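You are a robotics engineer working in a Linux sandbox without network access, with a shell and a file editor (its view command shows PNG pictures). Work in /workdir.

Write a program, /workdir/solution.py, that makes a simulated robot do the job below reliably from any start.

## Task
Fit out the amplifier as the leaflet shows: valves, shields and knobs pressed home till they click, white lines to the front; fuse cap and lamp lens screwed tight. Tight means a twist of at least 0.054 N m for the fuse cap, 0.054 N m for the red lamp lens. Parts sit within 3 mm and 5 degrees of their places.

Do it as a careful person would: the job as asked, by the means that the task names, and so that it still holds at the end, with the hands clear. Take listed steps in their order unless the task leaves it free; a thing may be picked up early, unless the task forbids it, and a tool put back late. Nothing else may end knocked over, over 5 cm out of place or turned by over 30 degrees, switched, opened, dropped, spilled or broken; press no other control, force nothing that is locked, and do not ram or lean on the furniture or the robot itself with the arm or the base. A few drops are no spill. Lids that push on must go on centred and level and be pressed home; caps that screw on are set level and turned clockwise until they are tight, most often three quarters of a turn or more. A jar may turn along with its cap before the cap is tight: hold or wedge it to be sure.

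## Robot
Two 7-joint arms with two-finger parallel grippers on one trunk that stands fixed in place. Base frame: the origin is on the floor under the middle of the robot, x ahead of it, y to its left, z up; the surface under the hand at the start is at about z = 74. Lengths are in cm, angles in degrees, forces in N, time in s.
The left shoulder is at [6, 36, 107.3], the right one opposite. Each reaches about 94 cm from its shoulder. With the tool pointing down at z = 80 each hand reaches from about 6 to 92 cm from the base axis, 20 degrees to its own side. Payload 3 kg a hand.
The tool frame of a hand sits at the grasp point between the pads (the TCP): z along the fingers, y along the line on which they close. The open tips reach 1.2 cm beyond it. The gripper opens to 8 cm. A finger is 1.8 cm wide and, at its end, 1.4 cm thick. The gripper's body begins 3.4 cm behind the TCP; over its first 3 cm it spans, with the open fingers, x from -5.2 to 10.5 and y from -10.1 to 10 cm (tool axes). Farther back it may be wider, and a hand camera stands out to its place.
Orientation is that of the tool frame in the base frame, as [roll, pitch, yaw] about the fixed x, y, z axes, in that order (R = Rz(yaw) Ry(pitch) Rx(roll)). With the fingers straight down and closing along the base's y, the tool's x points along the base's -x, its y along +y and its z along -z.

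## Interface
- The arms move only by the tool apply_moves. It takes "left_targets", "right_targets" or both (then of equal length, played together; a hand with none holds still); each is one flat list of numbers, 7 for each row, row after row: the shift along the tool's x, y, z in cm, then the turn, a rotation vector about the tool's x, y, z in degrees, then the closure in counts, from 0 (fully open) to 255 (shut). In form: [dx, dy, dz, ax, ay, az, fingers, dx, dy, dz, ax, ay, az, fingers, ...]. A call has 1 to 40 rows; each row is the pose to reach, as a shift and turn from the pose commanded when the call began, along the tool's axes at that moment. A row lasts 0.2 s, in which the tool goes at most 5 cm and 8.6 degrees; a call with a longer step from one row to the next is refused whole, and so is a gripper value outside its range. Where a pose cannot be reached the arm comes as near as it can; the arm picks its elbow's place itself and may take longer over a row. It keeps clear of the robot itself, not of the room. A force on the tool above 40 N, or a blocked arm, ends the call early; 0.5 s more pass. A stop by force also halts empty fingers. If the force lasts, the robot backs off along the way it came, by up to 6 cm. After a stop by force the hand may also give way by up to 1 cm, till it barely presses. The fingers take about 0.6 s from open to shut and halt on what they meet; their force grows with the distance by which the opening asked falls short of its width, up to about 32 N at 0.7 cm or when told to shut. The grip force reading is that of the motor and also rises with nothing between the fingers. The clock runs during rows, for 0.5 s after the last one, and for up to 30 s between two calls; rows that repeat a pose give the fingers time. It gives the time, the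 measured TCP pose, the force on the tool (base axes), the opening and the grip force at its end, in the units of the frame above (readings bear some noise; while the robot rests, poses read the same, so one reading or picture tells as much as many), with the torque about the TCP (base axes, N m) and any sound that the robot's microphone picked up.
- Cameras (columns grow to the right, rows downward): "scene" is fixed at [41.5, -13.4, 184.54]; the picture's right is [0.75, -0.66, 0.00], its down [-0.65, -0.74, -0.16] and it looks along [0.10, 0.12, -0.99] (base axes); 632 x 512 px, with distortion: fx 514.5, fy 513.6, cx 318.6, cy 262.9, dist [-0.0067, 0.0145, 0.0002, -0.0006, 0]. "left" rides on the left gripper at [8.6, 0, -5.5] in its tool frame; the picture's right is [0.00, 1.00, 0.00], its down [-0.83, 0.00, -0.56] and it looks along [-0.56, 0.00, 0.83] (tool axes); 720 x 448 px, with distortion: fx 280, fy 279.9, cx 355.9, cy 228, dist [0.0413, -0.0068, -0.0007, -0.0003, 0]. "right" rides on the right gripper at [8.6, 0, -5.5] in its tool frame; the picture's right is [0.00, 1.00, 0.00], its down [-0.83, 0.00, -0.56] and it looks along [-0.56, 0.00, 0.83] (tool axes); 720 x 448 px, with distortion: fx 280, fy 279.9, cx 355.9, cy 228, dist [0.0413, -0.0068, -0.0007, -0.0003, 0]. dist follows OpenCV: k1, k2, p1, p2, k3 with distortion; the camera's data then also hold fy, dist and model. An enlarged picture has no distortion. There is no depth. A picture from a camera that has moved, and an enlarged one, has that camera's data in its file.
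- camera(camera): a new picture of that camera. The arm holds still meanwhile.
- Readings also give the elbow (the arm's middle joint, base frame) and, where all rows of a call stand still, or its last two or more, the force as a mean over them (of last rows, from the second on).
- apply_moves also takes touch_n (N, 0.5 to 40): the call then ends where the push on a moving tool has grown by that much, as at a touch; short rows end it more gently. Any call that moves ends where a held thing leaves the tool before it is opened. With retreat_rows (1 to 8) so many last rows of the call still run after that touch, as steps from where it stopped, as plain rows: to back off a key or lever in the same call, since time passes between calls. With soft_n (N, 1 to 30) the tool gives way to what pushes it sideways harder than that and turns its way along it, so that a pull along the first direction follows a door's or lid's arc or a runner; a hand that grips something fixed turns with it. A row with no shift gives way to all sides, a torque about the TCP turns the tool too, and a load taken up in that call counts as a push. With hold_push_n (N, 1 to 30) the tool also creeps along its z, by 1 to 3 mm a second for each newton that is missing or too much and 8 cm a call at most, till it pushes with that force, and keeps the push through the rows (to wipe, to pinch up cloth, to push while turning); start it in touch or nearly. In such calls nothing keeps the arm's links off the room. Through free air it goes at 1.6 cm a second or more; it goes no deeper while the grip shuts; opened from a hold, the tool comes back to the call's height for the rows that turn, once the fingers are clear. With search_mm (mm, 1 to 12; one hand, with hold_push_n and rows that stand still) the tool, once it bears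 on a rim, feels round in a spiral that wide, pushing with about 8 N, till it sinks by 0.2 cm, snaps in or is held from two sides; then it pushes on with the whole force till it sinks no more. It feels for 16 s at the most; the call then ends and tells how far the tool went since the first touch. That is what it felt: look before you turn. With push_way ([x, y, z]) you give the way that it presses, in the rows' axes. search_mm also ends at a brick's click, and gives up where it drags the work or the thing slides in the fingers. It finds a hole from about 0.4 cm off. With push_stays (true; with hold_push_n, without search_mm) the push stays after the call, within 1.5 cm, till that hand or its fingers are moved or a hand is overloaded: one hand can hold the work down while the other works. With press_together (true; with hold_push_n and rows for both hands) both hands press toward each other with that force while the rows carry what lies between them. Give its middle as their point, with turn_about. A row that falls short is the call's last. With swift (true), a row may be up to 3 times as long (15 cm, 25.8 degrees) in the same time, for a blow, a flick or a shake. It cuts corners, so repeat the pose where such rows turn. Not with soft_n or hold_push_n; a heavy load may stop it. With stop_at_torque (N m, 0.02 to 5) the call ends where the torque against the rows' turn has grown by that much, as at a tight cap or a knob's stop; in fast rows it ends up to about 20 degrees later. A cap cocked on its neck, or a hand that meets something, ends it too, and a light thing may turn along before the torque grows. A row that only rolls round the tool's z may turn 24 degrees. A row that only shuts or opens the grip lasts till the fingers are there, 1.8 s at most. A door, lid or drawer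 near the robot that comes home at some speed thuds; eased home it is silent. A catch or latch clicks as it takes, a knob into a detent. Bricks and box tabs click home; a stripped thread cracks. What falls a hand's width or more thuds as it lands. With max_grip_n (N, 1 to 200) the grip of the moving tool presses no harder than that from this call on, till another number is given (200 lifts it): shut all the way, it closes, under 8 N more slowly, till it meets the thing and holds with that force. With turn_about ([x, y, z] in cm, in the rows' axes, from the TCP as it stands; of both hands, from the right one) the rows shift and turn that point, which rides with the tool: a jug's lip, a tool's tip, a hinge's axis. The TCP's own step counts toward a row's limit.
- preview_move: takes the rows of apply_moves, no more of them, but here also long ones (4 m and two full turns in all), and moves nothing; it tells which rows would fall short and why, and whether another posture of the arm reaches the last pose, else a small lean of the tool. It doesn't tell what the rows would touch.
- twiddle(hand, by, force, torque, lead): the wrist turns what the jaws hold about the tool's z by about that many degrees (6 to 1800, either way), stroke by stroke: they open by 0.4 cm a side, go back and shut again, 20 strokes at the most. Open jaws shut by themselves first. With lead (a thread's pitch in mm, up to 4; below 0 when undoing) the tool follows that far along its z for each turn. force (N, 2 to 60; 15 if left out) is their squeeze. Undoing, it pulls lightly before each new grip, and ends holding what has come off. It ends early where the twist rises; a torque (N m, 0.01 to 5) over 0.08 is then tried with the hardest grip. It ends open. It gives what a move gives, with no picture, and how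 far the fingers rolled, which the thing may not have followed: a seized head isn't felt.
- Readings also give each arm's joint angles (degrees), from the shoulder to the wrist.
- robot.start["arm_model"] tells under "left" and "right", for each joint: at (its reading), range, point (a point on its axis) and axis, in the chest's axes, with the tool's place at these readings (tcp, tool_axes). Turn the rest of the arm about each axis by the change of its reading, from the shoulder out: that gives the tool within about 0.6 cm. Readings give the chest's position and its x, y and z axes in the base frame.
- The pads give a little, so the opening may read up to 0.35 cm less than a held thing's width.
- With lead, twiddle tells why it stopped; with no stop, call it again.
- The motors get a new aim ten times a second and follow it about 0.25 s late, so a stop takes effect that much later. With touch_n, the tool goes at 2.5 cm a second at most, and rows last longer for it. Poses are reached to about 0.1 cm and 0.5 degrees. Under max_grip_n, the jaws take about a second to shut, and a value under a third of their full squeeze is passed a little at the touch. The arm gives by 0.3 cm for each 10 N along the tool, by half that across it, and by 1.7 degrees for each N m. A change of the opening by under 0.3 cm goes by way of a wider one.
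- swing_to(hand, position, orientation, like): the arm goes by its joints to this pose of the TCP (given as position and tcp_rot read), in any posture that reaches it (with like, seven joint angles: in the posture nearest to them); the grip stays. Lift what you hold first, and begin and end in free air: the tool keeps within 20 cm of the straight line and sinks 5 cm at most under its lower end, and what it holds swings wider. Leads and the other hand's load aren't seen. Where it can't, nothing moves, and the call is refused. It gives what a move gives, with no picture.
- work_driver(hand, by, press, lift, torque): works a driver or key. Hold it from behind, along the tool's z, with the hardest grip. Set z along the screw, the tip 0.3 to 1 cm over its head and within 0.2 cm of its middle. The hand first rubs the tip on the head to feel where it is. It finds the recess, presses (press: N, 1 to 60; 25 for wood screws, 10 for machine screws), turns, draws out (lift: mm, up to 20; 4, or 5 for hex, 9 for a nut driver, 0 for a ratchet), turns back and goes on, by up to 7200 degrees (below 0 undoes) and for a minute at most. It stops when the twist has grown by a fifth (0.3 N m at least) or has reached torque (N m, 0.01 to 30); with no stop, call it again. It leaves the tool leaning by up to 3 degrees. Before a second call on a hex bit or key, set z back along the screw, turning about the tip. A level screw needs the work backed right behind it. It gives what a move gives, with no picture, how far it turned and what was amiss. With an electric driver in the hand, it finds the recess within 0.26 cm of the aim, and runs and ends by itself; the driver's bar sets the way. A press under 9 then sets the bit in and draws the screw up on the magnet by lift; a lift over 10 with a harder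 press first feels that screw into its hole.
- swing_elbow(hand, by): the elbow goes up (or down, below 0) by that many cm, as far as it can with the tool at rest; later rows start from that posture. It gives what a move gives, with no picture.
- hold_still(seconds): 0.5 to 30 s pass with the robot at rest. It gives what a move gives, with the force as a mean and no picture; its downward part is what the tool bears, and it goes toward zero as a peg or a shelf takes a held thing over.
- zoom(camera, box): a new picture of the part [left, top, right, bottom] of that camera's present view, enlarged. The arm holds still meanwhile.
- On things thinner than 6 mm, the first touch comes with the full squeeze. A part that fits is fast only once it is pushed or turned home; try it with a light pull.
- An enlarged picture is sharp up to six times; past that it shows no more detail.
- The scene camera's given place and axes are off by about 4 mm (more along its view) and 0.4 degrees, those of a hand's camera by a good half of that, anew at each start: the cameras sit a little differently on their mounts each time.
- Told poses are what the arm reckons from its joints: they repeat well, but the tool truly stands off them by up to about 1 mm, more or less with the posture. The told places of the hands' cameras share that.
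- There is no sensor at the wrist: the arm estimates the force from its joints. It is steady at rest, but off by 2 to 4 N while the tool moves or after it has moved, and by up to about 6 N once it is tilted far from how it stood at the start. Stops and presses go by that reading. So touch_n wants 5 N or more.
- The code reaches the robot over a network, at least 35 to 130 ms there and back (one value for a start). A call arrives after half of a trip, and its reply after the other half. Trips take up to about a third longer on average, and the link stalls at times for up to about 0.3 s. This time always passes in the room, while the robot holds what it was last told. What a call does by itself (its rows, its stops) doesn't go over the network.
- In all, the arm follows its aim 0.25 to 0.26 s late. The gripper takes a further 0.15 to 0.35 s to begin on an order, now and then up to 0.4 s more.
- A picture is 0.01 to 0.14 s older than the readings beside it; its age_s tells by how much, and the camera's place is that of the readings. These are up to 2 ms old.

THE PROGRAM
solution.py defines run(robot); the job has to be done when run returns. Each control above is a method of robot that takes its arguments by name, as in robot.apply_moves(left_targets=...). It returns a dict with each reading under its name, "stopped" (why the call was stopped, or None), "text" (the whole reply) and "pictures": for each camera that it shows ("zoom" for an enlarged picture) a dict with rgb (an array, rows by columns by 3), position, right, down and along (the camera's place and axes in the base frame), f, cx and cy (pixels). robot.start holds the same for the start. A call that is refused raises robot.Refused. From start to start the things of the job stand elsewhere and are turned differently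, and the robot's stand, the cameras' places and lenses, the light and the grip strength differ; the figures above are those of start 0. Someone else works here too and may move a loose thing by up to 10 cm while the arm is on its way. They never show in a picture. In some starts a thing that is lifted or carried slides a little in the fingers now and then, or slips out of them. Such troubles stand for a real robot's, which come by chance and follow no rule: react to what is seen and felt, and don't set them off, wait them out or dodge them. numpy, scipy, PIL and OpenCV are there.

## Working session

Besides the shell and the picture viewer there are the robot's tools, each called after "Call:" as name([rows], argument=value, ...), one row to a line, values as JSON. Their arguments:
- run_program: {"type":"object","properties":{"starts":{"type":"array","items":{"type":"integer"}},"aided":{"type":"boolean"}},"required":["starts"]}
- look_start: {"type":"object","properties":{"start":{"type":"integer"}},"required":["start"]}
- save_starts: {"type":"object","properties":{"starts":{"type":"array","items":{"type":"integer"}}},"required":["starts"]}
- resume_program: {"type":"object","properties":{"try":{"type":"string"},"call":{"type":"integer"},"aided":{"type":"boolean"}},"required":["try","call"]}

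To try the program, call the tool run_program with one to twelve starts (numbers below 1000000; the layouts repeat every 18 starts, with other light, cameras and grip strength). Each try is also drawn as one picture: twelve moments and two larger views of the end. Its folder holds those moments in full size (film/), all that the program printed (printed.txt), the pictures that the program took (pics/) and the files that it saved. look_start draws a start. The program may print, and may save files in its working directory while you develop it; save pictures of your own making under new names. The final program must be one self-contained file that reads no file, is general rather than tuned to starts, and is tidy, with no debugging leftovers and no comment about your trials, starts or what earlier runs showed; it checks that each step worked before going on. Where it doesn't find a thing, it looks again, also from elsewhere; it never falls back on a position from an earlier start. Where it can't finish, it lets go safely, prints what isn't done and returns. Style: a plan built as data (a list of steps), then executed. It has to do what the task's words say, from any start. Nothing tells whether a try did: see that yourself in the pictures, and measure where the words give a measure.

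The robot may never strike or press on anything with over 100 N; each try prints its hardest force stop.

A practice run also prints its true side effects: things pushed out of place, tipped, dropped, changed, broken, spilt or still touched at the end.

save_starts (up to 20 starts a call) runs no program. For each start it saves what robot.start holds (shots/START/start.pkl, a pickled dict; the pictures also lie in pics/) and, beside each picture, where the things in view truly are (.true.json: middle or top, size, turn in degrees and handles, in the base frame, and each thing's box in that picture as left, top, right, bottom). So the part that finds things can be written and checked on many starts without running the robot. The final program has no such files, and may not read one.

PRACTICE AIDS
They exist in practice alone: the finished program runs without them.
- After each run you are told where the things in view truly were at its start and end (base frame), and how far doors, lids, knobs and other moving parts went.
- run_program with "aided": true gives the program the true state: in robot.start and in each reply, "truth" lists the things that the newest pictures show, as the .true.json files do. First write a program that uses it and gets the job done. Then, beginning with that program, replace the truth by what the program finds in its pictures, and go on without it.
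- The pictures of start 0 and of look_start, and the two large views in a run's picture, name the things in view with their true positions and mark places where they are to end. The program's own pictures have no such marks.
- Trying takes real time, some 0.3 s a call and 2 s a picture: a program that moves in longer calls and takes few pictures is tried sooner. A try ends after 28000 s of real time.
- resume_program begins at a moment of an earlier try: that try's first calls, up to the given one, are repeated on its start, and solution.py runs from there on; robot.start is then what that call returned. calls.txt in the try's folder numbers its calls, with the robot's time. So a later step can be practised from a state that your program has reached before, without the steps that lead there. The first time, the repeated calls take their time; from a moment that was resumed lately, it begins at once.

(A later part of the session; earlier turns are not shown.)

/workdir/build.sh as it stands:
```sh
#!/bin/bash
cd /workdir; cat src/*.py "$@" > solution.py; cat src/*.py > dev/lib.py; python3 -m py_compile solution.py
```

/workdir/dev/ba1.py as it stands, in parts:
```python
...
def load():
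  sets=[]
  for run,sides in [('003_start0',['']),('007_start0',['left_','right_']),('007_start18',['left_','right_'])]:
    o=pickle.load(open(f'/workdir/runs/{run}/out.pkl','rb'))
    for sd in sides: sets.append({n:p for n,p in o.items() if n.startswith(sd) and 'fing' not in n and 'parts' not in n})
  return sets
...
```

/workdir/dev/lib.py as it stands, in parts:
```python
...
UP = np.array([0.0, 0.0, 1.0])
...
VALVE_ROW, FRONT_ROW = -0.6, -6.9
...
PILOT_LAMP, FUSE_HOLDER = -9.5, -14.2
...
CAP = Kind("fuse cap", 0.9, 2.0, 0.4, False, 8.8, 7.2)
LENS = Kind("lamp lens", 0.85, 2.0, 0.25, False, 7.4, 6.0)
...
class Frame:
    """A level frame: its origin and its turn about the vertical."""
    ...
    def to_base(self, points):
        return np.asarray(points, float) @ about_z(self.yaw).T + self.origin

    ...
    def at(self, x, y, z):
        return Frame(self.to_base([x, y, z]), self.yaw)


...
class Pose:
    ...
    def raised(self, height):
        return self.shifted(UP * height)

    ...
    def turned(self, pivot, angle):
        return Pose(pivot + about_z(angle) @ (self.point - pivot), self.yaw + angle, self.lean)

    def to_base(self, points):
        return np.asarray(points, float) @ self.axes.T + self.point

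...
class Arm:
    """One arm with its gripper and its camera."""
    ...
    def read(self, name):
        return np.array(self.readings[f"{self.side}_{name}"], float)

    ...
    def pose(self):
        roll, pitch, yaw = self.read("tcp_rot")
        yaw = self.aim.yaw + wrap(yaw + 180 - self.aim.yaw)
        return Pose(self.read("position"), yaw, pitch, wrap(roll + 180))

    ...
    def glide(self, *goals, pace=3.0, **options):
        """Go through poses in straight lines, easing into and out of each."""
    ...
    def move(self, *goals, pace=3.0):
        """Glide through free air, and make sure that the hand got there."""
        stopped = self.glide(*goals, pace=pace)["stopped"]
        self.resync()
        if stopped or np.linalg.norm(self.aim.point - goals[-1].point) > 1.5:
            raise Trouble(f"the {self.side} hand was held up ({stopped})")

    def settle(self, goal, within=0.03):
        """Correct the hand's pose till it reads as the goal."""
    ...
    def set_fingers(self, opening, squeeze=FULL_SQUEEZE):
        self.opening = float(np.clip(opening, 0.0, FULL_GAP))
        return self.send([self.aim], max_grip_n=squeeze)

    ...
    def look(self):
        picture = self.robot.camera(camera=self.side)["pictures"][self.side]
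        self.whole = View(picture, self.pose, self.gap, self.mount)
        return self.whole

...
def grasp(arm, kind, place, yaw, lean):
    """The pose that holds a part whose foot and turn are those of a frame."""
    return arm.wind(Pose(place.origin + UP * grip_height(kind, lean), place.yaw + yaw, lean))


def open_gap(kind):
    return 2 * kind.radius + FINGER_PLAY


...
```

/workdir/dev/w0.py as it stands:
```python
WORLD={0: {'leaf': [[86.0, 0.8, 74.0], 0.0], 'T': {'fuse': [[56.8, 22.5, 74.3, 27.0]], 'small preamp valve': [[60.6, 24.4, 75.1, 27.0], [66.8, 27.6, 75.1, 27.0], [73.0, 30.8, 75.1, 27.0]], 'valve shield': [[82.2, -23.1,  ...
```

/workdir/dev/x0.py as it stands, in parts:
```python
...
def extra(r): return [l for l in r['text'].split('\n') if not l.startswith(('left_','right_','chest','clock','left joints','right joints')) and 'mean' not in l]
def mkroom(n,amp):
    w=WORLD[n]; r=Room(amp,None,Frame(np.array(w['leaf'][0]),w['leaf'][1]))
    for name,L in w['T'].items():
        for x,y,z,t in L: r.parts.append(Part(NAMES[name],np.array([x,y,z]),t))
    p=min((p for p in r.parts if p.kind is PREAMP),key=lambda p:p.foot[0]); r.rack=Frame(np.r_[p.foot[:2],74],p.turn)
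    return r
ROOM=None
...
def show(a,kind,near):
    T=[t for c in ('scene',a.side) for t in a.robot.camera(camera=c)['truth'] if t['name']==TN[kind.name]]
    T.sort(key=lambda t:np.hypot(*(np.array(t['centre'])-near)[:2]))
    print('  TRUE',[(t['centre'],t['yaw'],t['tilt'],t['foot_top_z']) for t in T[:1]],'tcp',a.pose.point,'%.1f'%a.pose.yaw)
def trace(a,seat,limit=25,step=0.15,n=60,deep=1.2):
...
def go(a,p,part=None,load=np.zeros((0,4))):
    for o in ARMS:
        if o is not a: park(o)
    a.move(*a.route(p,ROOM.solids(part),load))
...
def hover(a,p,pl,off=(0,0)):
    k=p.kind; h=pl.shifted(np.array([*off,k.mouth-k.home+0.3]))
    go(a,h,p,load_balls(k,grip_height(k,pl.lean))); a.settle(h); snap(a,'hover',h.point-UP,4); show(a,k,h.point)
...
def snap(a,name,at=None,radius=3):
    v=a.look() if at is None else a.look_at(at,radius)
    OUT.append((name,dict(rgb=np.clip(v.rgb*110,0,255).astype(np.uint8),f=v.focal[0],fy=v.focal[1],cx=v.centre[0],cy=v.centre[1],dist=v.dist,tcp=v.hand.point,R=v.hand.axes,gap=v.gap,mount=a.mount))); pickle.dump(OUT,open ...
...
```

```bash
cd /workdir && cat dev/x0.py dev/x6.py; head -c 1500 dev/w0.py; echo; cat dev/world.py dev/t2.py dev/t8.py dev/both.sh dev/sm.py
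```

```text
import pickle
np.set_printoptions(precision=2,suppress=True,linewidth=200)
NAMES={'small preamp valve':PREAMP,'valve shield':SHIELD,'black power valve':POWER,'red rectifier valve':RECTIFIER,'fuse':FUSE,'fuse cap':CAP,'red lamp lens':LENS,'cream knob':KNOB}
TN={v.name:k for k,v in NAMES.items()}
def extra(r): return [l for l in r['text'].split('\n') if not l.startswith(('left_','right_','chest','clock','left joints','right joints')) and 'mean' not in l]
def mkroom(n,amp):
    w=WORLD[n]; r=Room(amp,None,Frame(np.array(w['leaf'][0]),w['leaf'][1]))
    for name,L in w['T'].items():
        for x,y,z,t in L: r.parts.append(Part(NAMES[name],np.array([x,y,z]),t))
    p=min((p for p in r.parts if p.kind is PREAMP),key=lambda p:p.foot[0]); r.rack=Frame(np.r_[p.foot[:2],74],p.turn)
    return r
ROOM=None
def park(a):
    if np.linalg.norm(a.aim.point-a.parking.point)<2: return
    if ROOM: a.move(*a.route(a.parking,ROOM.solids()))
    else: a.move(a.aim.raised(max(0,102-a.aim.point[2])),a.parking)
def calib(a):
    a.move(Pose(np.array([62,5*a.sign,104.0]),0,-20)); a.rest()
    v=a.look(); amp=spot_amplifier(v,(66,0)); vs=[]
    for yaw,lean,d in [(0,-25,22),(60,-10,20),(0,10,17),(-60,-10,20),(0,0,17)]:
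        p=Pose(np.zeros(3),yaw,lean); way=p.axes@about_y(-25)@UP
        pt=amp.to_base([-2,0,6])-d*way-p.axes@CAMERA; pt[2]=max(pt[2],91)
        r=a.glide(Pose(pt,yaw,lean)); a.rest(); a.resync(); vs.append(a.look())
    a.amp,a.mount=calibrate(vs,amp,socket_marks()); print(a.side,repr([a.amp.origin.round(3).tolist(),round(float(a.amp.yaw),3),a.mount.round(3).tolist()]))
    return vs
def show(a,kind,near):
    T=[t for c in ('scene',a.side) for t in a.robot.camera(camera=c)['truth'] if t['name']==TN[kind.name]]
    T.sort(key=lambda t:np.hypot(*(np.array(t['centre'])-near)[:2]))
    print('  TRUE',[(t['centre'],t['yaw'],t['tilt'],t['foot_top_z']) for t in T[:1]],'tcp',a.pose.point,'%.1f'%a.pose.yaw)
def trace(a,seat,limit=25,step=0.15,n=60,deep=1.2):
    a.rest(); f0=a.force; out=[]
    for i in range(n):
        r=a.send([a.aim.raised(-step)])
        f=a.force-f0
        if np.abs(f).max()>3.5 or extra(r): out.append('%.2f/%.2f[%.0f %.0f %.0f]%s'%(a.aim.point[2]-seat,a.pose.point[2]-seat,*f,extra(r) or ''))
        if r['stopped']: break
        if f[2]>limit or a.aim.point[2]<seat-deep: break
    print('   ',' '.join(out))
def go(a,p,part=None,load=np.zeros((0,4))):
    for o in ARMS:
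        if o is not a: park(o)
    a.move(*a.route(p,ROOM.solids(part),load))
def plan(a,kind,xy):
    goal=a.amp.at(*xy,kind.home); there=ease(a,kind,goal,ROOM.solids()); C=[]
    for p in ROOM.parts:
        if p.kind is kind and not p.fitted:
            src=Frame(p.foot,p.turn if kind.keyed else 0)
            C.append((*best_transfer(a,kind,src,goal,ease(a,kind,src,ROOM.solids(p)),there),p))
    m,pk,pl,p=max(C,key=lambda c:c[0]); print(kind.name,'%.1f yaw %d>%d lean %d'%(m,pk.yaw,pl.yaw,pk.lean))
    return p,pk,pl,goal
def pick(a,p,pk,squeeze=200):
    a.opening=open_gap(p.kind)
    go(a,pk.raised(p.kind.height-p.kind.tips+1.7)); a.rest()
    if p.kind in OUTLINES:
        f=fit_part(snap(a,'pre',p.top,3.5),p.kind,p.foot); print('  fit',f.origin-p.foot,'%.1f'%(f.yaw-p.turn)); pk=pk.shifted(f.origin-p.foot)
    else:
        v=snap(a,'pre'); f=fit_rack([v],ROOM.rack,[q.foot+lathe(((q.kind.radius+.3,0),(q.kind.radius+.3,q.kind.height))) for q in ROOM.parts],.6); print('  rack',f and (f.origin-ROOM.rack.origin,f.yaw-ROOM.rack.yaw)); snap(a,'pre',p.top,3.5)
    a.move(pk,pace=1.0); a.settle(pk)
    r=a.set_fingers(0,squeeze); print('  grip',a.gap,a.read('grip_force'),extra(r))
    snap(a,'grip',pk.point,3)
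    a.move(pk.raised(3),pace=0.8)
def hover(a,p,pl,off=(0,0)):
    k=p.kind; h=pl.shifted(np.array([*off,k.mouth-k.home+0.3]))
    go(a,h,p,load_balls(k,grip_height(k,pl.lean))); a.settle(h); snap(a,'hover',h.point-UP,4); show(a,k,h.point)
def let(a,p,pl,goal):
    a.glide(a.aim.raised(a.pose.point[2]-a.aim.point[2]))
    r=a.set_fingers(open_gap(p.kind)); print('  open',extra(r)); a.move(a.aim.raised(5),pace=1.5); snap(a,'after',pl.point,3); show(a,p.kind,pl.point)
    p.foot=goal.origin; p.fitted=True
def fit(a,kind,xy,off=(0,0),limit=25,squeeze=200,deep=1.2):
    p,pk,pl,goal=plan(a,kind,xy); pick(a,p,pk,squeeze); hover(a,p,pl,off)
    if kind is SHIELD: print('  ',a.glide(a.aim.raised(-3.6),pace=0.4,touch_n=8)['stopped'])
    trace(a,pl.point[2],limit,deep=deep); let(a,p,pl,goal)
def gaze(a,point,yaw,lean,d):
    p=Pose(np.zeros(3),yaw,lean); way=p.axes@about_y(-25)@UP
    go(a,a.wind(Pose(point-d*way-p.axes@CAMERA,yaw,lean))); a.rest()

OUT=[]
def snap(a,name,at=None,radius=3):
    v=a.look() if at is None else a.look_at(at,radius)
    OUT.append((name,dict(rgb=np.clip(v.rgb*110,0,255).astype(np.uint8),f=v.focal[0],fy=v.focal[1],cx=v.centre[0],cy=v.centre[1],dist=v.dist,tcp=v.hand.point,R=v.hand.axes,gap=v.gap,mount=a.mount))); pickle.dump(OUT,open('out.pkl','wb')); return v
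def resume5(robot,done):
    global ROOM,ARMS
    rd=dict(robot.start);L=Arm(robot,'left',rd);R=Arm(robot,'right',rd); ARMS=L,R
    R.amp,R.mount=Frame(np.array([66.07,4.01,74.01]),.09),np.array([-0.29,0.02,0.16,0.03,-0.1,-0.34])
    L.amp,L.mount=Frame(np.array([66.01,3.98,74.04]),-.04),np.array([0.1,0.01,0.15,-0.1,0.01,-0.23])
    ROOM=mkroom(5,R.amp); L.look(); R.look()
    for k,x,y in STEPS[:done]:
        p=next(p for p in ROOM.parts if p.kind is k and not p.fitted); p.fitted=True; p.foot=R.amp.to_base([x,y,k.home])
    return L,R
STEPS=[(PREAMP,VALVE_ROW,y) for y in PREAMP_SOCKETS]+[(SHIELD,VALVE_ROW,y) for y in PREAMP_SOCKETS]+[(k,VALVE_ROW,y) for k,y in zip((POWER,POWER,RECTIFIER),OCTAL_SOCKETS)]+[(FUSE,FRONT_ROW,FUSE_HOLDER),(CAP,FRONT_ROW,FUSE_HOLDER),(LENS,FRONT_ROW,PILOT_LAMP)]+[(KNOB,FRONT_ROW,y) for y in SHAFTS]
def strokes(a,kind,xy,foot,grips):
    goal=a.amp.at(*xy,kind.home); sw=sweeps(ease(a,kind,goal,ROOM.solids()))
    print(kind.name,[(int(l),int(YAWS[sw[:,j].argmax()]),int(sw[:,j].max())) for j,l in enumerate(LEANS)])
    i,j=np.unravel_index((sw-2*np.abs(LEANS)).argmax(),sw.shape)
    for g in grips:
        st=grasp(a,kind,a.amp.at(*xy,foot),YAWS[i],LEANS[j])
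        a.set_fingers(open_gap(kind)); a.move(st); a.settle(st); o=['(%.0f)'%(-1000*(a.read('ft_torque')@a.pose.axes[:,2]))]; a.set_fingers(0,g); f0=a.force
        gap=a.gap; a.glide(a.aim.raised(-.1))
        for k in range(int(sw[i,j]//15)):
            r=a.glide(a.aim.turned(a.aim.point,-15)); o.append('%.0f%s'%(-1000*(a.read('ft_torque')@a.pose.axes[:,2]),extra(r) or ''))
        print('g',g,gap,' '.join(o),a.read('joint angles')[4:],end=''); show(a,kind,goal.origin)
        foot=max(foot-.02,kind.home)
    a.set_fingers(open_gap(kind)); a.move(a.aim.raised(4)); snap(a,'after',goal.origin+UP,3); show(a,kind,goal.origin)
def run(robot):
    L,R=resume5(robot,11)
    print(extra(robot.start),R.read('joint angles'),R.pose,R.slack(R.pose))
    R.move(Pose(R.aim.point+UP*2,0,25))
    p,pk,pl,goal=plan(R,LENS,(FRONT_ROW,PILOT_LAMP)); pick(R,p,pk)
    hover(R,p,pl); trace(R,pl.point[2],6,step=.1); snap(R,'on',pl.point,3); show(R,LENS,pl.point)
    strokes(R,LENS,(FRONT_ROW,PILOT_LAMP),R.pose.point[2]-pl.point[2]+LENS.home,[20]*17)

WORLD={0: {'leaf': [[86.0, 0.8, 74.0], 0.0], 'T': {'fuse': [[56.8, 22.5, 74.3, 27.0]], 'small preamp valve': [[60.6, 24.4, 75.1, 27.0], [66.8, 27.6, 75.1, 27.0], [73.0, 30.8, 75.1, 27.0]], 'valve shield': [[82.2, -23.1, 74.0, -4.0], [72.0, -21.9, 74.0, 9.0], [74.5, -28.1, 74.0, -22.0]], 'black power valve': [[63.0, 32.4, 74.4, 27.0], [69.3, 35.6, 74.4, 27.0]], 'red rectifier valve': [[56.8, 29.2, 74.4, 27.0]], 'cream knob': [[61.3, -21.5, 74.0, -3.0], [45.7, -24.3, 74.0, 115.0], [51.9, -25.1, 74.0, 19.0], [60.0, -26.4, 74.0, 33.0], [65.3, -21.7, 74.0, 32.0]], 'fuse cap': [[92.6, -26.7, 74.0, 2.0]], 'red lamp lens': [[78.2, -12.0, 74.0, 15.0]]}}, 1: {'leaf': [[84.2, -6.5, 74.0], 2.0], 'T': {'fuse': [[62.6, 30.7, 74.3, -29.0]], 'small preamp valve':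 [[66.3, 28.7, 75.1, -29.0], [72.4, 25.3, 75.1, -29.0], [78.5, 21.9, 75.1, -29.0]], 'valve shield': [[79.1, -25.8, 74.0, -19.0], [71.0, -23.6, 74.0, 107.0], [87.2, -32.2, 74.0, 0.0]], 'black power valve': [[74.3, 31.1, 74.4, -29.0], [80.4, 27.7, 74.4, -29.0]], 'red rectifier valve': [[68.1, 34.5, 74.4, -29.0]], 'cream knob': [[58.8, -25.5, 74.0, -17.0], [50.8, -29.0, 74.0, -25.0], [69.8, -39.7, 74.0, -174.0], [60.3, -21.1, 74.0, 5.0], [59.9, -29.3, 74.0, 0.0]], 'fuse cap': [[65.2, -31.6, 74.0, 160.0]], 'red lamp lens': [[64.2, -21.6, 74.0, 0.0]]}}, 2: {'leaf': [[82.8, -6.8, 74.0], 2.0], 'T': {'fuse': [[64.6, 27.6, 74.3, 19.0]], 'small preamp valve': [[68.6, 28.9, 75.1, 19.0], [75.2, 31.2, 75.1, 19.0], [81.9, 33.4, 75.1, 19.0]], 'val
import pickle,sys,time
sys.path.insert(0,'/workdir/dev')
from lib import *
np.set_printoptions(precision=2,suppress=True,linewidth=200)
W=pickle.load(open('/workdir/dev/world.pkl','rb'))
W[11]['T']['red lamp lens']=[[42.8,-30.6,74,0]]; W[14]['T']['red lamp lens']=[[45,-35,74,0]]
NAMES={'small preamp valve':PREAMP,'valve shield':SHIELD,'black power valve':POWER,'red rectifier valve':RECTIFIER,'fuse':FUSE,'fuse cap':CAP,'red lamp lens':LENS,'cream knob':KNOB}
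def mkroom(n):
    w=W[n]; r=Room(Frame(w['amp'][0].round(0),0.0),None,Frame(*w['leaf']))
    for name,L in w['T'].items():
        for x,y,z,t in L: r.parts.append(Part(NAMES[name],np.array([x,y,z]),t))
    p=min((p for p in r.parts if p.kind is PREAMP),key=lambda p:p.foot[0]); r.rack=Frame(np.r_[p.foot[:2],74],p.turn)
    return r
def mkarms():
    rd={'left_position':[50,30,105],'right_position':[50,-30,105],'left_tcp_rot':[180,0,-180],'right_tcp_rot':[180,0,-180],'left_finger_gap':8,'right_finger_gap':8}
    return Arm(None,'left',rd),Arm(None,'right',rd)
STEPS=[(PREAMP,VALVE_ROW,y) for y in PREAMP_SOCKETS]+[(SHIELD,VALVE_ROW,y) for y in PREAMP_SOCKETS]+[(k,VALVE_ROW,y) for k,y in zip((POWER,POWER,RECTIFIER),OCTAL_SOCKETS)]+[(FUSE,FRONT_ROW,FUSE_HOLDER),(CAP,FRONT_ROW,FUSE_HOLDER),(LENS,FRONT_ROW,PILOT_LAMP)]+[(KNOB,FRONT_ROW,y) for y in SHAFTS]
def mkpose(tcp,R):
    roll,pitch,yaw=Rotation.from_matrix(R).as_euler('xyz',degrees=True); return Pose(np.array(tcp),wrap(yaw+180),pitch,wrap(roll+180))
def V(p,m=np.zeros(6)): return View(p,mkpose(p['tcp'],p['R']) if 'tcp' in p else None,p.get('gap',8),m)
def loadpic(f):
    import json; p=json.load(open(f[:-4]+'.json')); p['rgb']=cv2.imread(f)[...,::-1]; return p
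def V0(p):
    h=mkpose(p['tcp'],p['R']); return View(p,h,p.get('gap',8),np.r_[h.from_base(p['position'])-CAMERA,0,0,0])
from world import *
arms=mkarms()
for n in map(int,sys.argv[1:]):
    r=mkroom(n); t0=time.time(); out=[]
    for kind,x,y in STEPS:
        goal=r.amp.at(x,y,kind.home); best=None
        for arm in arms:
            C=[p for p in r.parts if p.kind is kind and not p.fitted]
            there=ease(arm,kind,goal,r.solids())
            for p in C:
                src=Frame(p.foot,p.turn if kind.keyed else 0)
                here=ease(arm,kind,src,r.solids(p))
                m,a,b=best_transfer(arm,kind,src,goal,here,there)
                if best is None or (m,here.max())>best[0]: best=((m,here.max()),arm,p,a,b,there.max())
        (m,h),arm,p,a,b,th=best
        out.append('%s%s %.1f(%d>%d/%d)'%(kind.name[:2] if kind is not CAP else 'ca',arm.side[0].upper(),m,a.yaw,b.yaw,a.lean) if m else '**%s h%.1f t%.1f**'%(kind.name,h,th))
        p.foot=goal.origin; p.fitted=True
    print(n,' '.join(out),'%.0fs'%(time.time()-t0),flush=True)
from world import *
for n in map(int,sys.argv[1:]):
    d=pickle.load(open(f'../survey/{n}.pkl','rb')); r=mkroom(n); t0=time.time()
    vs=[V0(d[k]) for k in ['L0','L1','R0','R1','R2','R3']]
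    lf=spot_leaflet(vs,r.amp); rk=spot_rack(vs[:2]); rk2=fit_rack(vs[:2],rk,[],1.5)
    o='%d leaf %s %d rack %s %.1f > %s %.1f'%(n,(lf.origin-r.leaflet.origin)[:2].round(1),lf.yaw-r.leaflet.yaw,r.rack.from_base(rk.origin)[:2].round(1),rk.yaw-r.rack.yaw,r.rack.from_base(rk2.origin)[:2],rk2.yaw-r.rack.yaw) if rk2 else str(n)
    S=Room(r.amp,rk,lf).solids()
    for k in (KNOB,SHIELD,CAP,LENS):
        f=spot_parts(vs,k,S); T=[p.foot for p in r.parts if p.kind is k]
        good=[s for s,q in f if min(np.linalg.norm(q-t) for t in T)<1.1]; bad=[(round(s,2),*q[:2].round(0).tolist()) for s,q in f if min(np.linalg.norm(q-t) for t in T)>=1.1]
        o+=' | %d %.2f %s'%(len(good),min(good,default=0),bad[:1])
    print(o,'%.0fs'%(time.time()-t0),flush=True)
#!/bin/bash
cd /workdir/dev; export OMP_NUM_THREADS=1 OPENBLAS_NUM_THREADS=1; (python3 $1 0 1 2 3 4 5 6 7 8 > /tmp/a.txt 2>&1 &  python3 $1 9 10 11 12 13 14 15 16 17 > /tmp/b.txt 2>&1; wait); cat /tmp/a.txt /tmp/b.txt
# montage of snaps: sm.py RUN cols scale idx...
import sys,pickle,cv2,numpy as np
from mont import mont
O=pickle.load(open(f'/workdir/runs/{sys.argv[1]}/out.pkl','rb')); s=float(sys.argv[3])
I=[int(i) for i in sys.argv[4:]] or range(len(O)); ims=[]
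for i in I:
    im=cv2.resize(O[i][1]['rgb'][::-1,::-1],None,fx=s,fy=s,interpolation=cv2.INTER_AREA); cv2.putText(im,f'{i} {O[i][0]}',(3,14),0,.5,(0,255,0),1); ims.append(im)
mont(ims,int(sys.argv[2]),'/workdir/v/a.png')
```

View /workdir/start0/pics/000_scene.png

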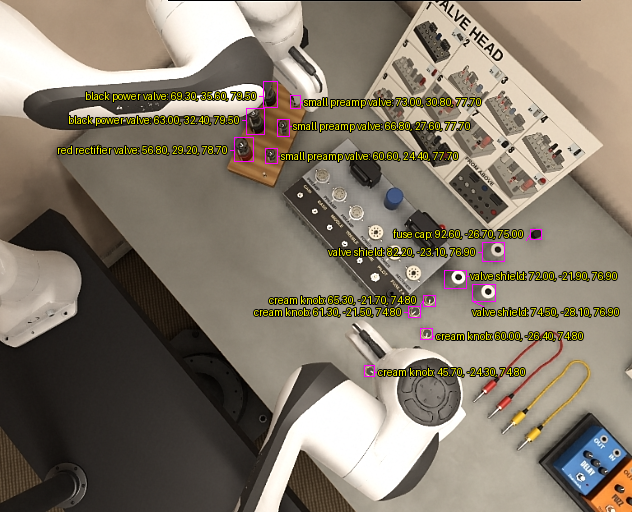

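```bash
cd /workdir && ls shots | head -3; python3 -c "
import pickle,numpy as np
d=pickle.load(open('shots/0/start.pkl','rb'))
m=d['arm_model']['right']
import pprint; pprint.pprint(m,width=200)
print([k for k in d])
"; cat runs/015_start5/printed.txt | tail -30; cat runs/016_start5/printed.txt | tail; tail -5 runs/015_start5/calls.txt | cut -c1-300
```

```text
0
1
10
{'at': [7.63, -17.51, 7.78, 145.59, 2.99, 51.84, 13.21],
 'axis': [[0.0, 0.0, 1.0], [-0.1328, 0.9911, 0.0], [-0.2982, -0.04, 0.9537], [-0.2596, 0.9649, -0.0407], [0.7651, 0.1797, -0.6183], [-0.2285, 0.9735, 0.0002], [-0.0006, 0.0001, -1.0]],
 'point': [[6.0, -36.0, 0.0], [6.0, -36.0, 0.0], [-3.42, -37.26, 30.14], [4.15, -35.12, 32.6], [38.4, -26.64, 15.33], [38.4, -26.64, 15.33], [46.96, -24.63, 4.62]],
 'range': [[-164.0, 164.0], [-99.0, 99.0], [-164.0, 164.0], [6.0, 174.0], [-164.0, 164.0], [-33.0, 179.0], [-209.0, 119.0]],
 'slides': [False, False, False, False, False, False, False],
 'tcp': [46.95, -24.62, -5.38],
 'tool_axes': [[-1.0, -0.0001, 0.0006], [-0.0001, 1.0, 0.0001], [-0.0006, 0.0001, -1.0]]}
['stopped', 'text', 'clock', 'left_position', 'left_tcp_rot', 'left_ft_force', 'left_ft_torque', 'left_finger_gap', 'left_grip_force', 'left_joint angles', 'left_elbow', 'right_position', 'right_tcp_rot', 'right_ft_force', 'right_ft_torque', 'right_finger_gap', 'right_grip_force', 'right_joint angles', 'right_elbow', 'chest position', 'chest axes', 'pictures', 'arm_model']
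fuse cap [(-45, -155, 65), (-40, -150, 65), (-35, -150, 65), (-30, -150, 60), (-25, -150, 60), (-20, -150, 55), (-15, -165, 40), (-10, -165, 35), (-5, -165, 30), (0, 45, 5), (5, 55, 15), (10, 55, 20), (15, 60, 85), (20, 65, 90), (25, 65, 95), (30, 70, 100), (35, 75, 110), (40, 75, 110), (45, 80, 120)]
g 8 1.74 0.110 0.060 0.080 0.010 0.070 0.230 0.160 [2.4 2.5 2.2]  TRUE [([59.1, -10.2, 82.5], -81.0, 0, [81.5, 83.5])] tcp [ 59.19 -10.21  83.48] -28.4
g 8 1.78 0.020 -0.090 0.320 0.170 0.130 0.200 0.370 [2.3 4.8 5. ]  TRUE [([59.1, -10.2, 82.5], 178.0, 0, [81.5, 83.5])] tcp [ 59.   -10.12  83.43] -29.5
g 8 1.75 0.190 -0.100 0.120 0.070 0.290 0.200 0.370 [0.4 2.  2.8]  TRUE [([59.1, -10.2, 82.5], 73.0, 0, [81.5, 83.5])] tcp [ 59.14 -10.19  83.45] -28.3
g 8 1.73 0.030 0.240 0.090 0.260 -0.030 0.250 0.250 [1.4 6.  3.3]  TRUE [([59.1, -10.2, 82.4], -30.0, 0, [81.4, 83.4])] tcp [ 59.09 -10.17  83.32] -29.8
g 8 1.76 0.220 0.360 0.320 0.290 0.600 0.270 0.570 [3.6 4.2 5.3]  TRUE [([59.1, -10.2, 82.4], -128.0, 0, [81.4, 83.4])] tcp [ 59.12 -10.18  83.27] -29.9
g 8 1.78 0.160 0.150 0.290 0.450 0.370 0.410 0.490 [4.  2.9 2.7]  TRUE [([59.1, -10.2, 82.4], 130.0, 0, [81.4, 83.4])] tcp [ 59.14 -10.18  83.27] -28.5
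g 8 1.74 0.020 0.070 0.070 0.180 0.310 0.150 0.130 [2.1 4.7 0.8]  TRUE [([59.1, -10.2, 82.3], 27.0, 0, [81.3, 83.3])] tcp [ 59.14 -10.2   83.2 ] -28.5
g 8 1.73 -0.030 -0.040 -0.100 -0.200 0.060 0.000 0.130 [1.3 7.4 3. ]  TRUE [([59.1, -10.2, 82.3], -78.0, 0, [81.3, 83.3])] tcp [ 59.1  -10.19  83.17] -29.9
g 8 1.78 -0.140 0.080 0.220 0.100 0.160 0.300 0.100 [6.1 7.2 5.3]  TRUE [([59.1, -10.2, 82.3], -174.0, 0, [81.3, 83.3])] tcp [ 59.03 -10.14  83.17] -30.1
g 14 1.76 0.010 -0.010 0.090 0.180 0.350 0.150 0.210 [6.8 4.1 1.4]  TRUE [([59.1, -10.2, 82.2], 82.0, 0, [81.2, 83.2])] tcp [ 59.19 -10.21  83.09] -29.8
g 200 1.72 0.030 -0.040 -0.010 0.130 0.220 0.190 0.460 [2.7 6.8 5. ]  TRUE [([59.1, -10.2, 82.2], 21.0, 0, [81.2, 83.2])] tcp [ 59.05 -10.16  83.08] -29.5
g 200 1.72 0.170 0.320 0.300 0.160 0.420 0.430 0.340 [-0.2  9.4  1.9]  TRUE [([59.1, -10.2, 82.2], 21.0, 0, [81.2, 83.2])] tcp [ 59.   -10.1   83.05] -29.5
Traceback (most recent call last):
  File "solution.py", line 1027, in run
    strokes(R,CAP,(FRONT_ROW,FUSE_HOLDER),7.6,[8]*9+[14,200,200])
    ~~~~~~~^^^^^^^^^^^^^^^^^^^^^^^^^^^^^^^^^^^^^^^^^^^^^^^^^^^^^^
  File "solution.py", line 1022, in strokes
    a.set_fingers(open_gap(kind)); a.move(a.aim.raised(4)); snap(a,'after',goal.origin+UP,3); show(a,kind,goal.origin)
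                                   ~~~~~~^^^^^^^^^^^^^^^^^
  File "solution.py", line 794, in move
    raise Trouble(f"the {self.side} hand was held up ({stopped})")
<run_path>.Trouble: the right hand was held up (out of reach)
                                                      ~~~~^^^^^^^^
  File "solution.py", line 972, in pick
    go(a,pk.raised(p.kind.height-p.kind.tips+1.7)); a.rest()
    ~~^^^^^^^^^^^^^^^^^^^^^^^^^^^^^^^^^^^^^^^^^^^^
  File "solution.py", line 961, in go
    a.move(*a.route(p,ROOM.solids(part),load))
    ~~~~~~^^^^^^^^^^^^^^^^^^^^^^^^^^^^^^^^^^^^
  File "solution.py", line 794, in move
    raise Trouble(f"the {self.side} hand was held up ({stopped})")
<run_path>.Trouble: the right hand was held up (out of reach)
1065 1293.9 s apply_moves
1066 1294.0 s camera
1067 1294.1 s camera
1068 1296.0 s apply_moves
1069 1296.8 s apply_moves
```

```bash
cd /workdir && python3 -c "
import pickle
W=pickle.load(open('dev/world.pkl','rb'))
print({n:W[n]['amp'][0].round(0).tolist() for n in W})
" > /tmp/amps.txt; cat /tmp/amps.txt; echo "AMPS=$(cat /tmp/amps.txt)" >> dev/w0.py
cat > dev/x7.py <<'EOF'
def strokes(a,kind,xy,foot,grips):
    goal=a.amp.at(*xy,kind.home)
    for g in grips:
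        st=grasp(a,kind,a.amp.at(*xy,foot),110,0)
        a.set_fingers(open_gap(kind)); a.move(st); a.settle(st); a.set_fingers(0,g); o=['(%.0f)'%(1000*a.read('ft_torque')[2])]
        gap=a.gap
        for k in range(5):
            r=a.glide(a.aim.turned(a.aim.point,-30)); o.append('%.0f%s'%(1000*a.read('ft_torque')[2],extra(r) or ''))
        print('g',g,a.read('grip_force'),gap,' '.join(o),end=''); show(a,kind,goal.origin)
        foot=max(foot-.04,kind.home)
    a.set_fingers(open_gap(kind)); a.move(a.aim.raised(4)); snap(a,'after',goal.origin+UP,3); show(a,kind,goal.origin)
def run(robot):
    global ROOM,ARMS
    rd=dict(robot.start);L=Arm(robot,'left',rd);R=Arm(robot,'right',rd); ARMS=L,R
    T=[t for t in robot.start['truth'] if t['name']=='valve shield'][0]['centre']
    n=min(WORLD,key=lambda n:min(np.hypot(s[0]-T[0],s[1]-T[1]) for s in WORLD[n]['T']['valve shield']))
    R.amp=L.amp=Frame(np.array(AMPS[n]),0.0); ROOM=mkroom(n,R.amp); R.look()
    for kind,y in ((LENS,PILOT_LAMP),(CAP,FUSE_HOLDER)):
        p=next(p for p in ROOM.parts if p.kind is kind); pk=grasp(R,kind,Frame(p.foot),90,0); pl=grasp(R,kind,R.amp.at(FRONT_ROW,y,kind.home),90,0)
        R.opening=open_gap(kind); go(R,pk.raised(4)); R.move(pk,pace=1); R.settle(pk); R.set_fingers(0); print(kind.name,R.gap,R.read('grip_force')); R.move(pk.raised(3),pace=1)
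        hover(R,p,pl); trace(R,pl.point[2],6,step=.1); snap(R,'on',pl.point,3); show(R,kind,pl.point)
        strokes(R,kind,(FRONT_ROW,y),R.pose.point[2]-pl.point[2]+kind.home,[6]*9+[10,15,20,200])
        p.foot=R.amp.to_base([FRONT_ROW,y,kind.home])
EOF
./build.sh dev/w0.py dev/x0.py dev/x7.py; python3 -c "
import sys; sys.path.insert(0,'dev')
exec(open('dev/w0.py').read())
for n in WORLD: print(n,AMPS[n][:2],WORLD[n]['T'].get('red lamp lens'),WORLD[n]['T']['fuse cap'],[s[:2] for s in WORLD[n]['T']['valve shield']])"
```

```text
{0: [66.0, -1.0, 74.0], 1: [66.0, -1.0, 74.0], 2: [66.0, 4.0, 74.0], 3: [71.0, 4.0, 74.0], 4: [71.0, -6.0, 74.0], 5: [66.0, 4.0, 74.0], 6: [66.0, -1.0, 74.0], 7: [66.0, -1.0, 74.0], 8: [66.0, 9.0, 74.0], 9: [66.0, 9.0, 74.0], 10: [71.0, 4.0, 74.0], 11: [66.0, -1.0, 74.0], 12: [66.0, 9.0, 74.0], 13: [66.0, -6.0, 74.0], 14: [66.0, -1.0, 74.0], 15: [66.0, -6.0, 74.0], 16: [66.0, -1.0, 74.0], 17: [66.0, -1.0, 74.0]}
0 [66.0, -1.0] [[78.2, -12.0, 74.0, 15.0]] [[92.6, -26.7, 74.0, 2.0]] [[82.2, -23.1], [72.0, -21.9], [74.5, -28.1]]
1 [66.0, -1.0] [[64.2, -21.6, 74.0, 0.0]] [[65.2, -31.6, 74.0, 160.0]] [[79.1, -25.8], [71.0, -23.6], [87.2, -32.2]]
2 [66.0, 4.0] [[69.6, -26.2, 74.0, 0.0]] [[48.5, -11.0, 74.0, -31.0]] [[72.5, -18.7], [78.6, -24.0], [83.7, -32.4]]
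3 [71.0, 4.0] [[79.6, -21.4, 74.0, 0.0]] [[67.0, -24.2, 74.0, -159.0]] [[84.8, -16.8], [81.7, -26.9], [85.5, -32.6]]
4 [71.0, -6.0] [[53.2, -23.8, 74.0, 0.0]] [[82.8, -44.7, 74.0, 114.0]] [[75.3, -27.0], [73.1, -42.2], [80.6, -40.0]]
5 [66.0, 4.0] [[73.2, -32.2, 74.0, 0.0]] [[71.3, -15.8, 74.0, 157.0]] [[77.9, -21.0], [71.9, -24.9], [79.7, -31.5]]
6 [66.0, -1.0] [[80.0, -6.4, 74.0, 0.0]] [[54.3, -33.2, 74.0, 169.0]] [[84.6, -26.4], [70.2, -33.5], [85.4, -31.8]]
7 [66.0, -1.0] [[70.2, -37.2, 74.0, 0.0]] [[83.1, -31.5, 74.0, 3.0]] [[74.9, -25.0], [80.7, -20.0], [72.0, -30.1]]
8 [66.0, 9.0] [[83.8, -15.4, 74.0, 0.0]] [[88.1, -27.1, 74.0, 36.0]] [[79.2, -15.0], [88.7, -20.2], [79.1, -30.8]]
9 [66.0, 9.0] [[61.4, -33.6, 74.0, 0.0]] [[47.2, -1.4, 74.0, 158.0]] [[77.6, -11.8], [77.6, -17.6], [78.1, -29.8]]
10 [71.0, 4.0] [[80.0, -24.2, 74.0, 0.0]] [[84.2, -35.1, 74.0, -110.0]] [[77.9, -19.3], [75.3, -28.9], [82.3, -29.5]]
11 [66.0, -1.0] [[42.8, -30.6, 74.0, 0.0]] [[91.9, -18.6, 74.0, -167.0]] [[87.3, -18.3], [89.9, -25.8], [73.2, -36.8]]
12 [66.0, 9.0] [[68.8, -12.6, 74.0, 0.0]] [[52.0, -0.1, 74.0, 21.0]] [[69.7, -18.3], [88.6, -19.5], [88.7, -26.2]]
13 [66.0, -6.0] [[80.6, -18.8, 74.0, 0.0]] [[44.6, -19.0, 74.0, 129.0]] [[71.4, -30.0], [81.2, -31.6], [78.1, -37.4]]
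14 [66.0, -1.0] [[45.0, -35.0, 74.0, 0.0]] [[89.2, -20.7, 74.0, -111.0]] [[75.7, -22.0], [65.7, -35.8], [72.1, -32.2]]
15 [66.0, -6.0] [[47.2, -26.6, 74.0, 0.0]] [[78.7, -37.0, 74.0, 88.0]] [[86.2, -29.4], [84.3, -36.9], [77.9, -30.8]]
16 [66.0, -1.0] [[72.8, -28.2, 74.0, 0.0]] [[82.3, -36.7, 74.0, 22.0]] [[81.3, -13.4], [82.7, -25.3], [75.0, -38.0]]
17 [66.0, -1.0] [[71.4, -28.8, 74.0, 0.0]] [[83.8, -33.3, 74.0, -140.0]] [[80.7, -25.8], [71.4, -33.3], [69.1, -39.0]]
```

```bash
cd /workdir && sed -i 's/pk=grasp(R,kind,Frame(p.foot),90,0);/pk=grasp(R,kind,Frame(p.foot),YAWS[easiest(ease(R,kind,Frame(p.foot),ROOM.solids(p)))[9]],0);/' dev/x7.py && ./build.sh dev/w0.py dev/x0.py dev/x7.py
```

```text
(no output)
```

Call:
run_program(starts=[1,19], aided=true)

```text
start 1: the program ran to its end; ended at 769 s after 554 calls; force stops 0; side effects: none; picture: runs/017_start1/film.png
truly, at the start (base frame, cm): fuse middle [62.6, 30.7, 75.9], turned -119.0 degrees; small preamp valve middle [66.3, 28.7, 77.7], turned -119.0 degrees; valve shield middle [79.1, -25.8, 76.9], turned -109.0 degrees; small preamp valve middle [72.4, 25.3, 77.7], turned -119.0 degrees; valve shield middle [71.0, -23.6, 76.9], turned 17.0 degrees; small preamp valve middle [78.5, 21.9, 77.7], turned -119.0 degrees; valve shield middle [87.2, -32.2, 76.9], turned -90.0 degrees; black power valve middle [74.3, 31.1, 79.5], turned -119.0 degrees; black power valve middle [80.4, 27.7, 79.5], turned -119.0 degrees; red rectifier valve middle [68.1, 34.5, 78.7], turned -119.0 degrees; cream knob middle [58.8, -25.5, 74.8], turned -107.0 degrees; cream knob middle [50.8, -29.0, 74.8], turned -115.0 degrees; cream knob middle [69.8, -39.7, 74.8], turned 96.0 degrees; cream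 knob middle [60.3, -21.1, 74.8], turned -85.0 degrees; cream knob middle [59.9, -29.3, 74.8], turned -90.0 degrees; fuse cap middle [65.2, -31.6, 75.0], turned 70.0 degrees
truly, at the end (base frame, cm): fuse middle [62.6, 30.7, 75.9], turned -119.0 degrees; small preamp valve middle [66.3, 28.7, 77.7], turned -119.0 degrees; valve shield middle [79.1, -25.8, 76.9], turned -109.0 degrees; small preamp valve middle [72.4, 25.3, 77.7], turned -119.0 degrees; valve shield middle [71.0, -23.6, 76.9], turned 17.0 degrees; small preamp valve middle [78.5, 21.9, 77.7], turned -119.0 degrees; valve shield middle [87.2, -32.2, 76.9], turned -90.0 degrees; black power valve middle [74.3, 31.1, 79.5], turned -119.0 degrees; black power valve middle [80.4, 27.7, 79.5], turned -119.0 degrees; red rectifier valve middle [68.1, 34.5, 78.7], turned -119.0 degrees; cream knob middle [58.8, -25.5, 74.8], turned -107.0 degrees; cream knob middle [50.8, -29.0, 74.8], turned -115.0 degrees; cream knob middle [69.8, -39.7, 74.8], turned 96.0 degrees; cream knob middle [60.3, -21.1, 74.8], turned -85.0 degrees; cream knob middle [59.9, -29.3, 74.8], turned -90.0 degrees; fuse cap middle [59.1, -15.2, 82.2], turned 160.0 degrees
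t hand): the held thing left the tool; the commanded pose is now the measured one'] 140  TRUE [] tcp [ 59.2  -10.58  81.89] -34.0
g 15 2.5 1.11 (210) 0 140 110 110['stopped in row 6 (right hand): the held thing left the tool; the commanded pose is now the measured one'] 100  TRUE [] tcp [ 59.14 -10.59  81.92] -30.7
g 20 18.1 1.11 (100) 110 170 290 160 -100  TRUE [] tcp [ 59.15 -10.54  81.58] -40.1
g 200 40.7 1.11 (80) 80 250 260 60 320  TRUE [] tcp [ 59.08 -10.48  81.54] -39.6
  TRUE [] tcp [ 59.13 -10.45  85.58] -39.6
fuse cap 1.7 40.9
  TRUE [([59.2, -15.3, 84.1], 159.0, 0, [83.1, 85.1])] tcp [ 59.11 -15.22  84.71] 90.0
    0.31/0.37[-2 2 4] 0.21/0.37[-2 1 4] 0.11/0.37[-3 1 6] 0.01/0.37[-4 1 8]
  TRUE [([59.1, -15.2, 82.6], 160.0, 0, [81.6, 83.6])] tcp [ 59.06 -15.12  83.17] 90.0
g 6 5.2 1.74 (100) 120 80 -50 160 140  TRUE [([59.1, -15.2, 82.5], 13.0, 0, [81.5, 83.5])] tcp [ 59.06 -15.13  83.2 ] -40.4
g 6 7.0 1.74 (60) 210 80 100 200 -110  TRUE [([59.1, -15.2, 82.5], -135.0, 0, [81.5, 83.5])] tcp [ 59.05 -15.13  83.05] -40.2
g 6 4.1 1.78 (20) 100 100 120 210 20  TRUE [([59.1, -15.2, 82.4], 82.0, 0, [81.4, 83.4])] tcp [ 59.09 -15.18  83.06] -39.9
g 6 4.6 1.78 (190) 10 130 150 30 160  TRUE [([59.1, -15.2, 82.4], -64.0, 0, [81.4, 83.4])] tcp [ 59.09 -15.18  83.02] -40.2
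g 6 5.2 1.74 (110) 250 150 90 160 160  TRUE [([59.1, -15.2, 82.3], 148.0, 0, [81.3, 83.3])] tcp [ 59.02 -15.12  83.02] -40.0
g 6 4.3 1.74 (220) 260 80 190 110 160  TRUE [([59.1, -15.2, 82.3], -3.0, 0, [81.3, 83.3])] tcp [ 59.12 -15.19  82.87] -40.0
g 6 4.9 1.78 (40) -50 40 100 130 90  TRUE [([59.1, -15.2, 82.2], -150.0, 0, [81.2, 83.2])] tcp [ 59.11 -15.18  82.89] -39.7
g 6 5.7 1.74 (80) 0 120 90 90 160  TRUE [([59.1, -15.2, 82.2], 171.0, 0, [81.2, 83.2])] tcp [ 59.1  -15.18  82.93] -40.1
g 6 4.8 1.78 (100) 170 -30 30 30 60  TRUE [([59.1, -15.2, 82.2], 169.0, 0, [81.2, 83.2])] tcp [ 59.13 -15.18  82.88] -39.8
g 10 11.4 1.78 (200) 150 200 220 10 240  TRUE [([59.1, -15.2, 82.2], 160.0, 0, [81.2, 83.2])] tcp [ 59.13 -15.21  82.85] -39.6
g 15 15.0 1.7 (10) 60 40 -110 100 150  TRUE [([59.1, -15.2, 82.2], 160.0, 0, [81.2, 83.2])] tcp [ 59.04 -15.15  82.76] -39.7
g 20 19.8 1.7 (90) 160 210 300 10 330  TRUE [([59.1, -15.2, 82.2], 160.0, 0, [81.2, 83.2])] tcp [ 59.16 -15.22  82.82] -39.9
g 200 40.9 1.66 (130) 60 290 470 210 420  TRUE [([59.1, -15.2, 82.2], 160.0, 0, [81.2, 83.2])] tcp [ 59.1  -15.21  82.78] -39.4
  TRUE [([59.1, -15.2, 82.2], 160.0, 0, [81.2, 83.2])] tcp [ 59.11 -15.24  86.84] -40.0

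start 19: the program ran to its end; ended at 771 s after 547 calls; force stops 0; side effects: none; picture: runs/017_start19/film.png
truly, at the start (base frame, cm): fuse middle [62.6, 30.7, 75.9], turned -119.0 degrees; small preamp valve middle [66.3, 28.6, 77.7], turned -119.0 degrees; valve shield middle [79.1, -25.8, 76.9], turned -109.0 degrees; small preamp valve middle [72.4, 25.3, 77.7], turned -119.0 degrees; valve shield middle [71.0, -23.6, 76.9], turned 17.0 degrees; small preamp valve middle [78.5, 21.9, 77.7], turned -119.0 degrees; valve shield middle [87.2, -32.3, 76.9], turned -90.0 degrees; black power valve middle [74.3, 31.1, 79.5], turned -119.0 degrees; black power valve middle [80.4, 27.7, 79.5], turned -119.0 degrees; red rectifier valve middle [68.1, 34.5, 78.7], turned -119.0 degrees; cream knob middle [58.8, -25.5, 74.8], turned -107.0 degrees; cream knob middle [50.8, -29.1, 74.8], turned -115.0 degrees; cream knob middle [69.8, -39.7, 74.8], turned 96.0 degrees; cream knob middle [60.3, -21.2, 74.8], turned -85.0 degrees; cream knob middle [59.9, -29.3, 74.8], turned -90.0 degrees; fuse cap middle [65.2, -31.6, 75.0], turned 70.0 degrees
truly, at the end (base frame, cm): fuse middle [62.6, 30.7, 75.9], turned -119.0 degrees; small preamp valve middle [66.3, 28.6, 77.7], turned -119.0 degrees; valve shield middle [79.1, -25.8, 76.9], turned -109.0 degrees; small preamp valve middle [72.4, 25.3, 77.7], turned -119.0 degrees; valve shield middle [71.0, -23.6, 76.9], turned 17.0 degrees; small preamp valve middle [78.5, 21.9, 77.7], turned -119.0 degrees; valve shield middle [87.2, -32.3, 76.9], turned -90.0 degrees; black power valve middle [74.3, 31.1, 79.5], turned -119.0 degrees; black power valve middle [80.4, 27.7, 79.5], turned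 -119.0 degrees; red rectifier valve middle [68.1, 34.5, 78.7], turned -119.0 degrees; cream knob middle [58.8, -25.5, 74.8], turned -107.0 degrees; cream knob middle [50.8, -29.1, 74.8], turned -115.0 degrees; cream knob middle [69.8, -39.7, 74.8], turned 96.0 degrees; cream knob middle [60.2, -21.2, 74.8], turned -86.0 degrees; cream knob middle [59.9, -29.3, 74.8], turned -90.0 degrees; fuse cap middle [59.1, -15.2, 82.2], turned 160.0 degrees
10 70 40 -90 -40  TRUE [] tcp [ 59.18 -10.48  81.93] -40.0
g 6 3.0 1.77 (50) 70 20 90 -40 100  TRUE [] tcp [ 59.16 -10.47  81.86] -40.2
g 6 3.7 1.74 (30) 140 30 170 100 20  TRUE [] tcp [ 59.12 -10.45  81.91] -40.0
g 10 10.4 1.71 (50) 30 20 70 -20 10  TRUE [] tcp [ 59.09 -10.44  81.87] -40.3
g 15 14.2 1.74 (120) 150 50 70 130 -10  TRUE [] tcp [ 59.15 -10.44  81.79] -40.0
g 20 19.6 1.71 (-100) 130 30 220 230 20  TRUE [] tcp [ 59.1  -10.43  81.76] -40.2
g 200 43.3 1.67 (-30) 400 70 370 460 120  TRUE [] tcp [ 59.08 -10.43  81.77] -40.2
  TRUE [] tcp [ 58.96 -10.54  85.71] -40.2
fuse cap 1.71 43.5
  TRUE [([59.1, -15.2, 84.1], 160.0, 0, [83.1, 85.1])] tcp [ 59.11 -15.18  84.7 ] 90.2
    0.30/0.39[1 0 4] 0.20/0.39[-0 -0 7]
  TRUE [([59.1, -15.2, 82.6], 160.0, 0, [81.6, 83.6])] tcp [ 59.11 -15.19  83.19] 90.2
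g 6 9.9 1.71 (40) -90 10 40 -10 90  TRUE [([59.1, -15.2, 82.5], 12.0, 0, [81.5, 83.5])] tcp [ 59.08 -15.13  83.21] -40.2
g 6 5.3 1.74 (-50) -40 60 0 -10 -40  TRUE [([59.1, -15.2, 82.5], -138.0, 0, [81.5, 83.5])] tcp [ 59.11 -15.15  83.06] -40.1
g 6 4.3 1.8 (-10) 30 -60 -80 50 100  TRUE [([59.1, -15.2, 82.4], 76.0, 0, [81.4, 83.4])] tcp [ 59.14 -15.19  83.14] -40.3
g 6 4.5 1.74 (30) 60 40 30 80 0  TRUE [([59.1, -15.2, 82.4], -73.0, 0, [81.4, 83.4])] tcp [ 59.11 -15.17  83.  ] -40.0
g 6 5.7 1.74 (60) 130 10 180 30 90  TRUE [([59.1, -15.2, 82.3], 136.0, 0, [81.3, 83.3])] tcp [ 59.09 -15.15  82.98] -40.3
g 6 6.2 1.77 (-10) 30 20 100 70 0  TRUE [([59.1, -15.2, 82.3], -12.0, 0, [81.3, 83.3])] tcp [ 59.12 -15.17  82.92] -39.7
g 6 3.8 1.77 (-10) 50 10 20 30 50  TRUE [([59.1, -15.2, 82.2], -162.0, 0, [81.2, 83.2])] tcp [ 59.08 -15.14  82.91] -40.1
g 6 7.8 1.74 (60) 40 60 150 20 80  TRUE [([59.1, -15.2, 82.2], 160.0, 0, [81.2, 83.2])] tcp [ 59.13 -15.16  82.93] -40.1
g 6 6.6 1.8 (30) 50 190 10 30 90  TRUE [([59.1, -15.2, 82.2], 160.0, 0, [81.2, 83.2])] tcp [ 59.12 -15.17  82.94] -40.1
g 10 10.4 1.71 (50) 80 -10 190 120 170  TRUE [([59.1, -15.2, 82.2], 160.0, 0, [81.2, 83.2])] tcp [ 59.08 -15.14  82.9 ] -40.3
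g 15 14.6 1.71 (60) 90 130 240 100 60  TRUE [([59.1, -15.2, 82.2], 159.0, 0, [81.2, 83.2])] tcp [ 59.15 -15.17  82.78] -39.8
g 20 19.9 1.71 (60) 150 170 270 180 230  TRUE [([59.1, -15.2, 82.2], 159.0, 0, [81.2, 83.2])] tcp [ 59.1  -15.17  82.8 ] -40.0
g 200 42.9 1.67 (50) 110 340 490 260 440  TRUE [([59.1, -15.2, 82.2], 159.0, 0, [81.2, 83.2])] tcp [ 59.13 -15.18  82.82] -39.3
  TRUE [([59.1, -15.2, 82.2], 160.0, 0, [81.2, 83.2])] tcp [ 59.14 -15.22  86.76] -39.9
```

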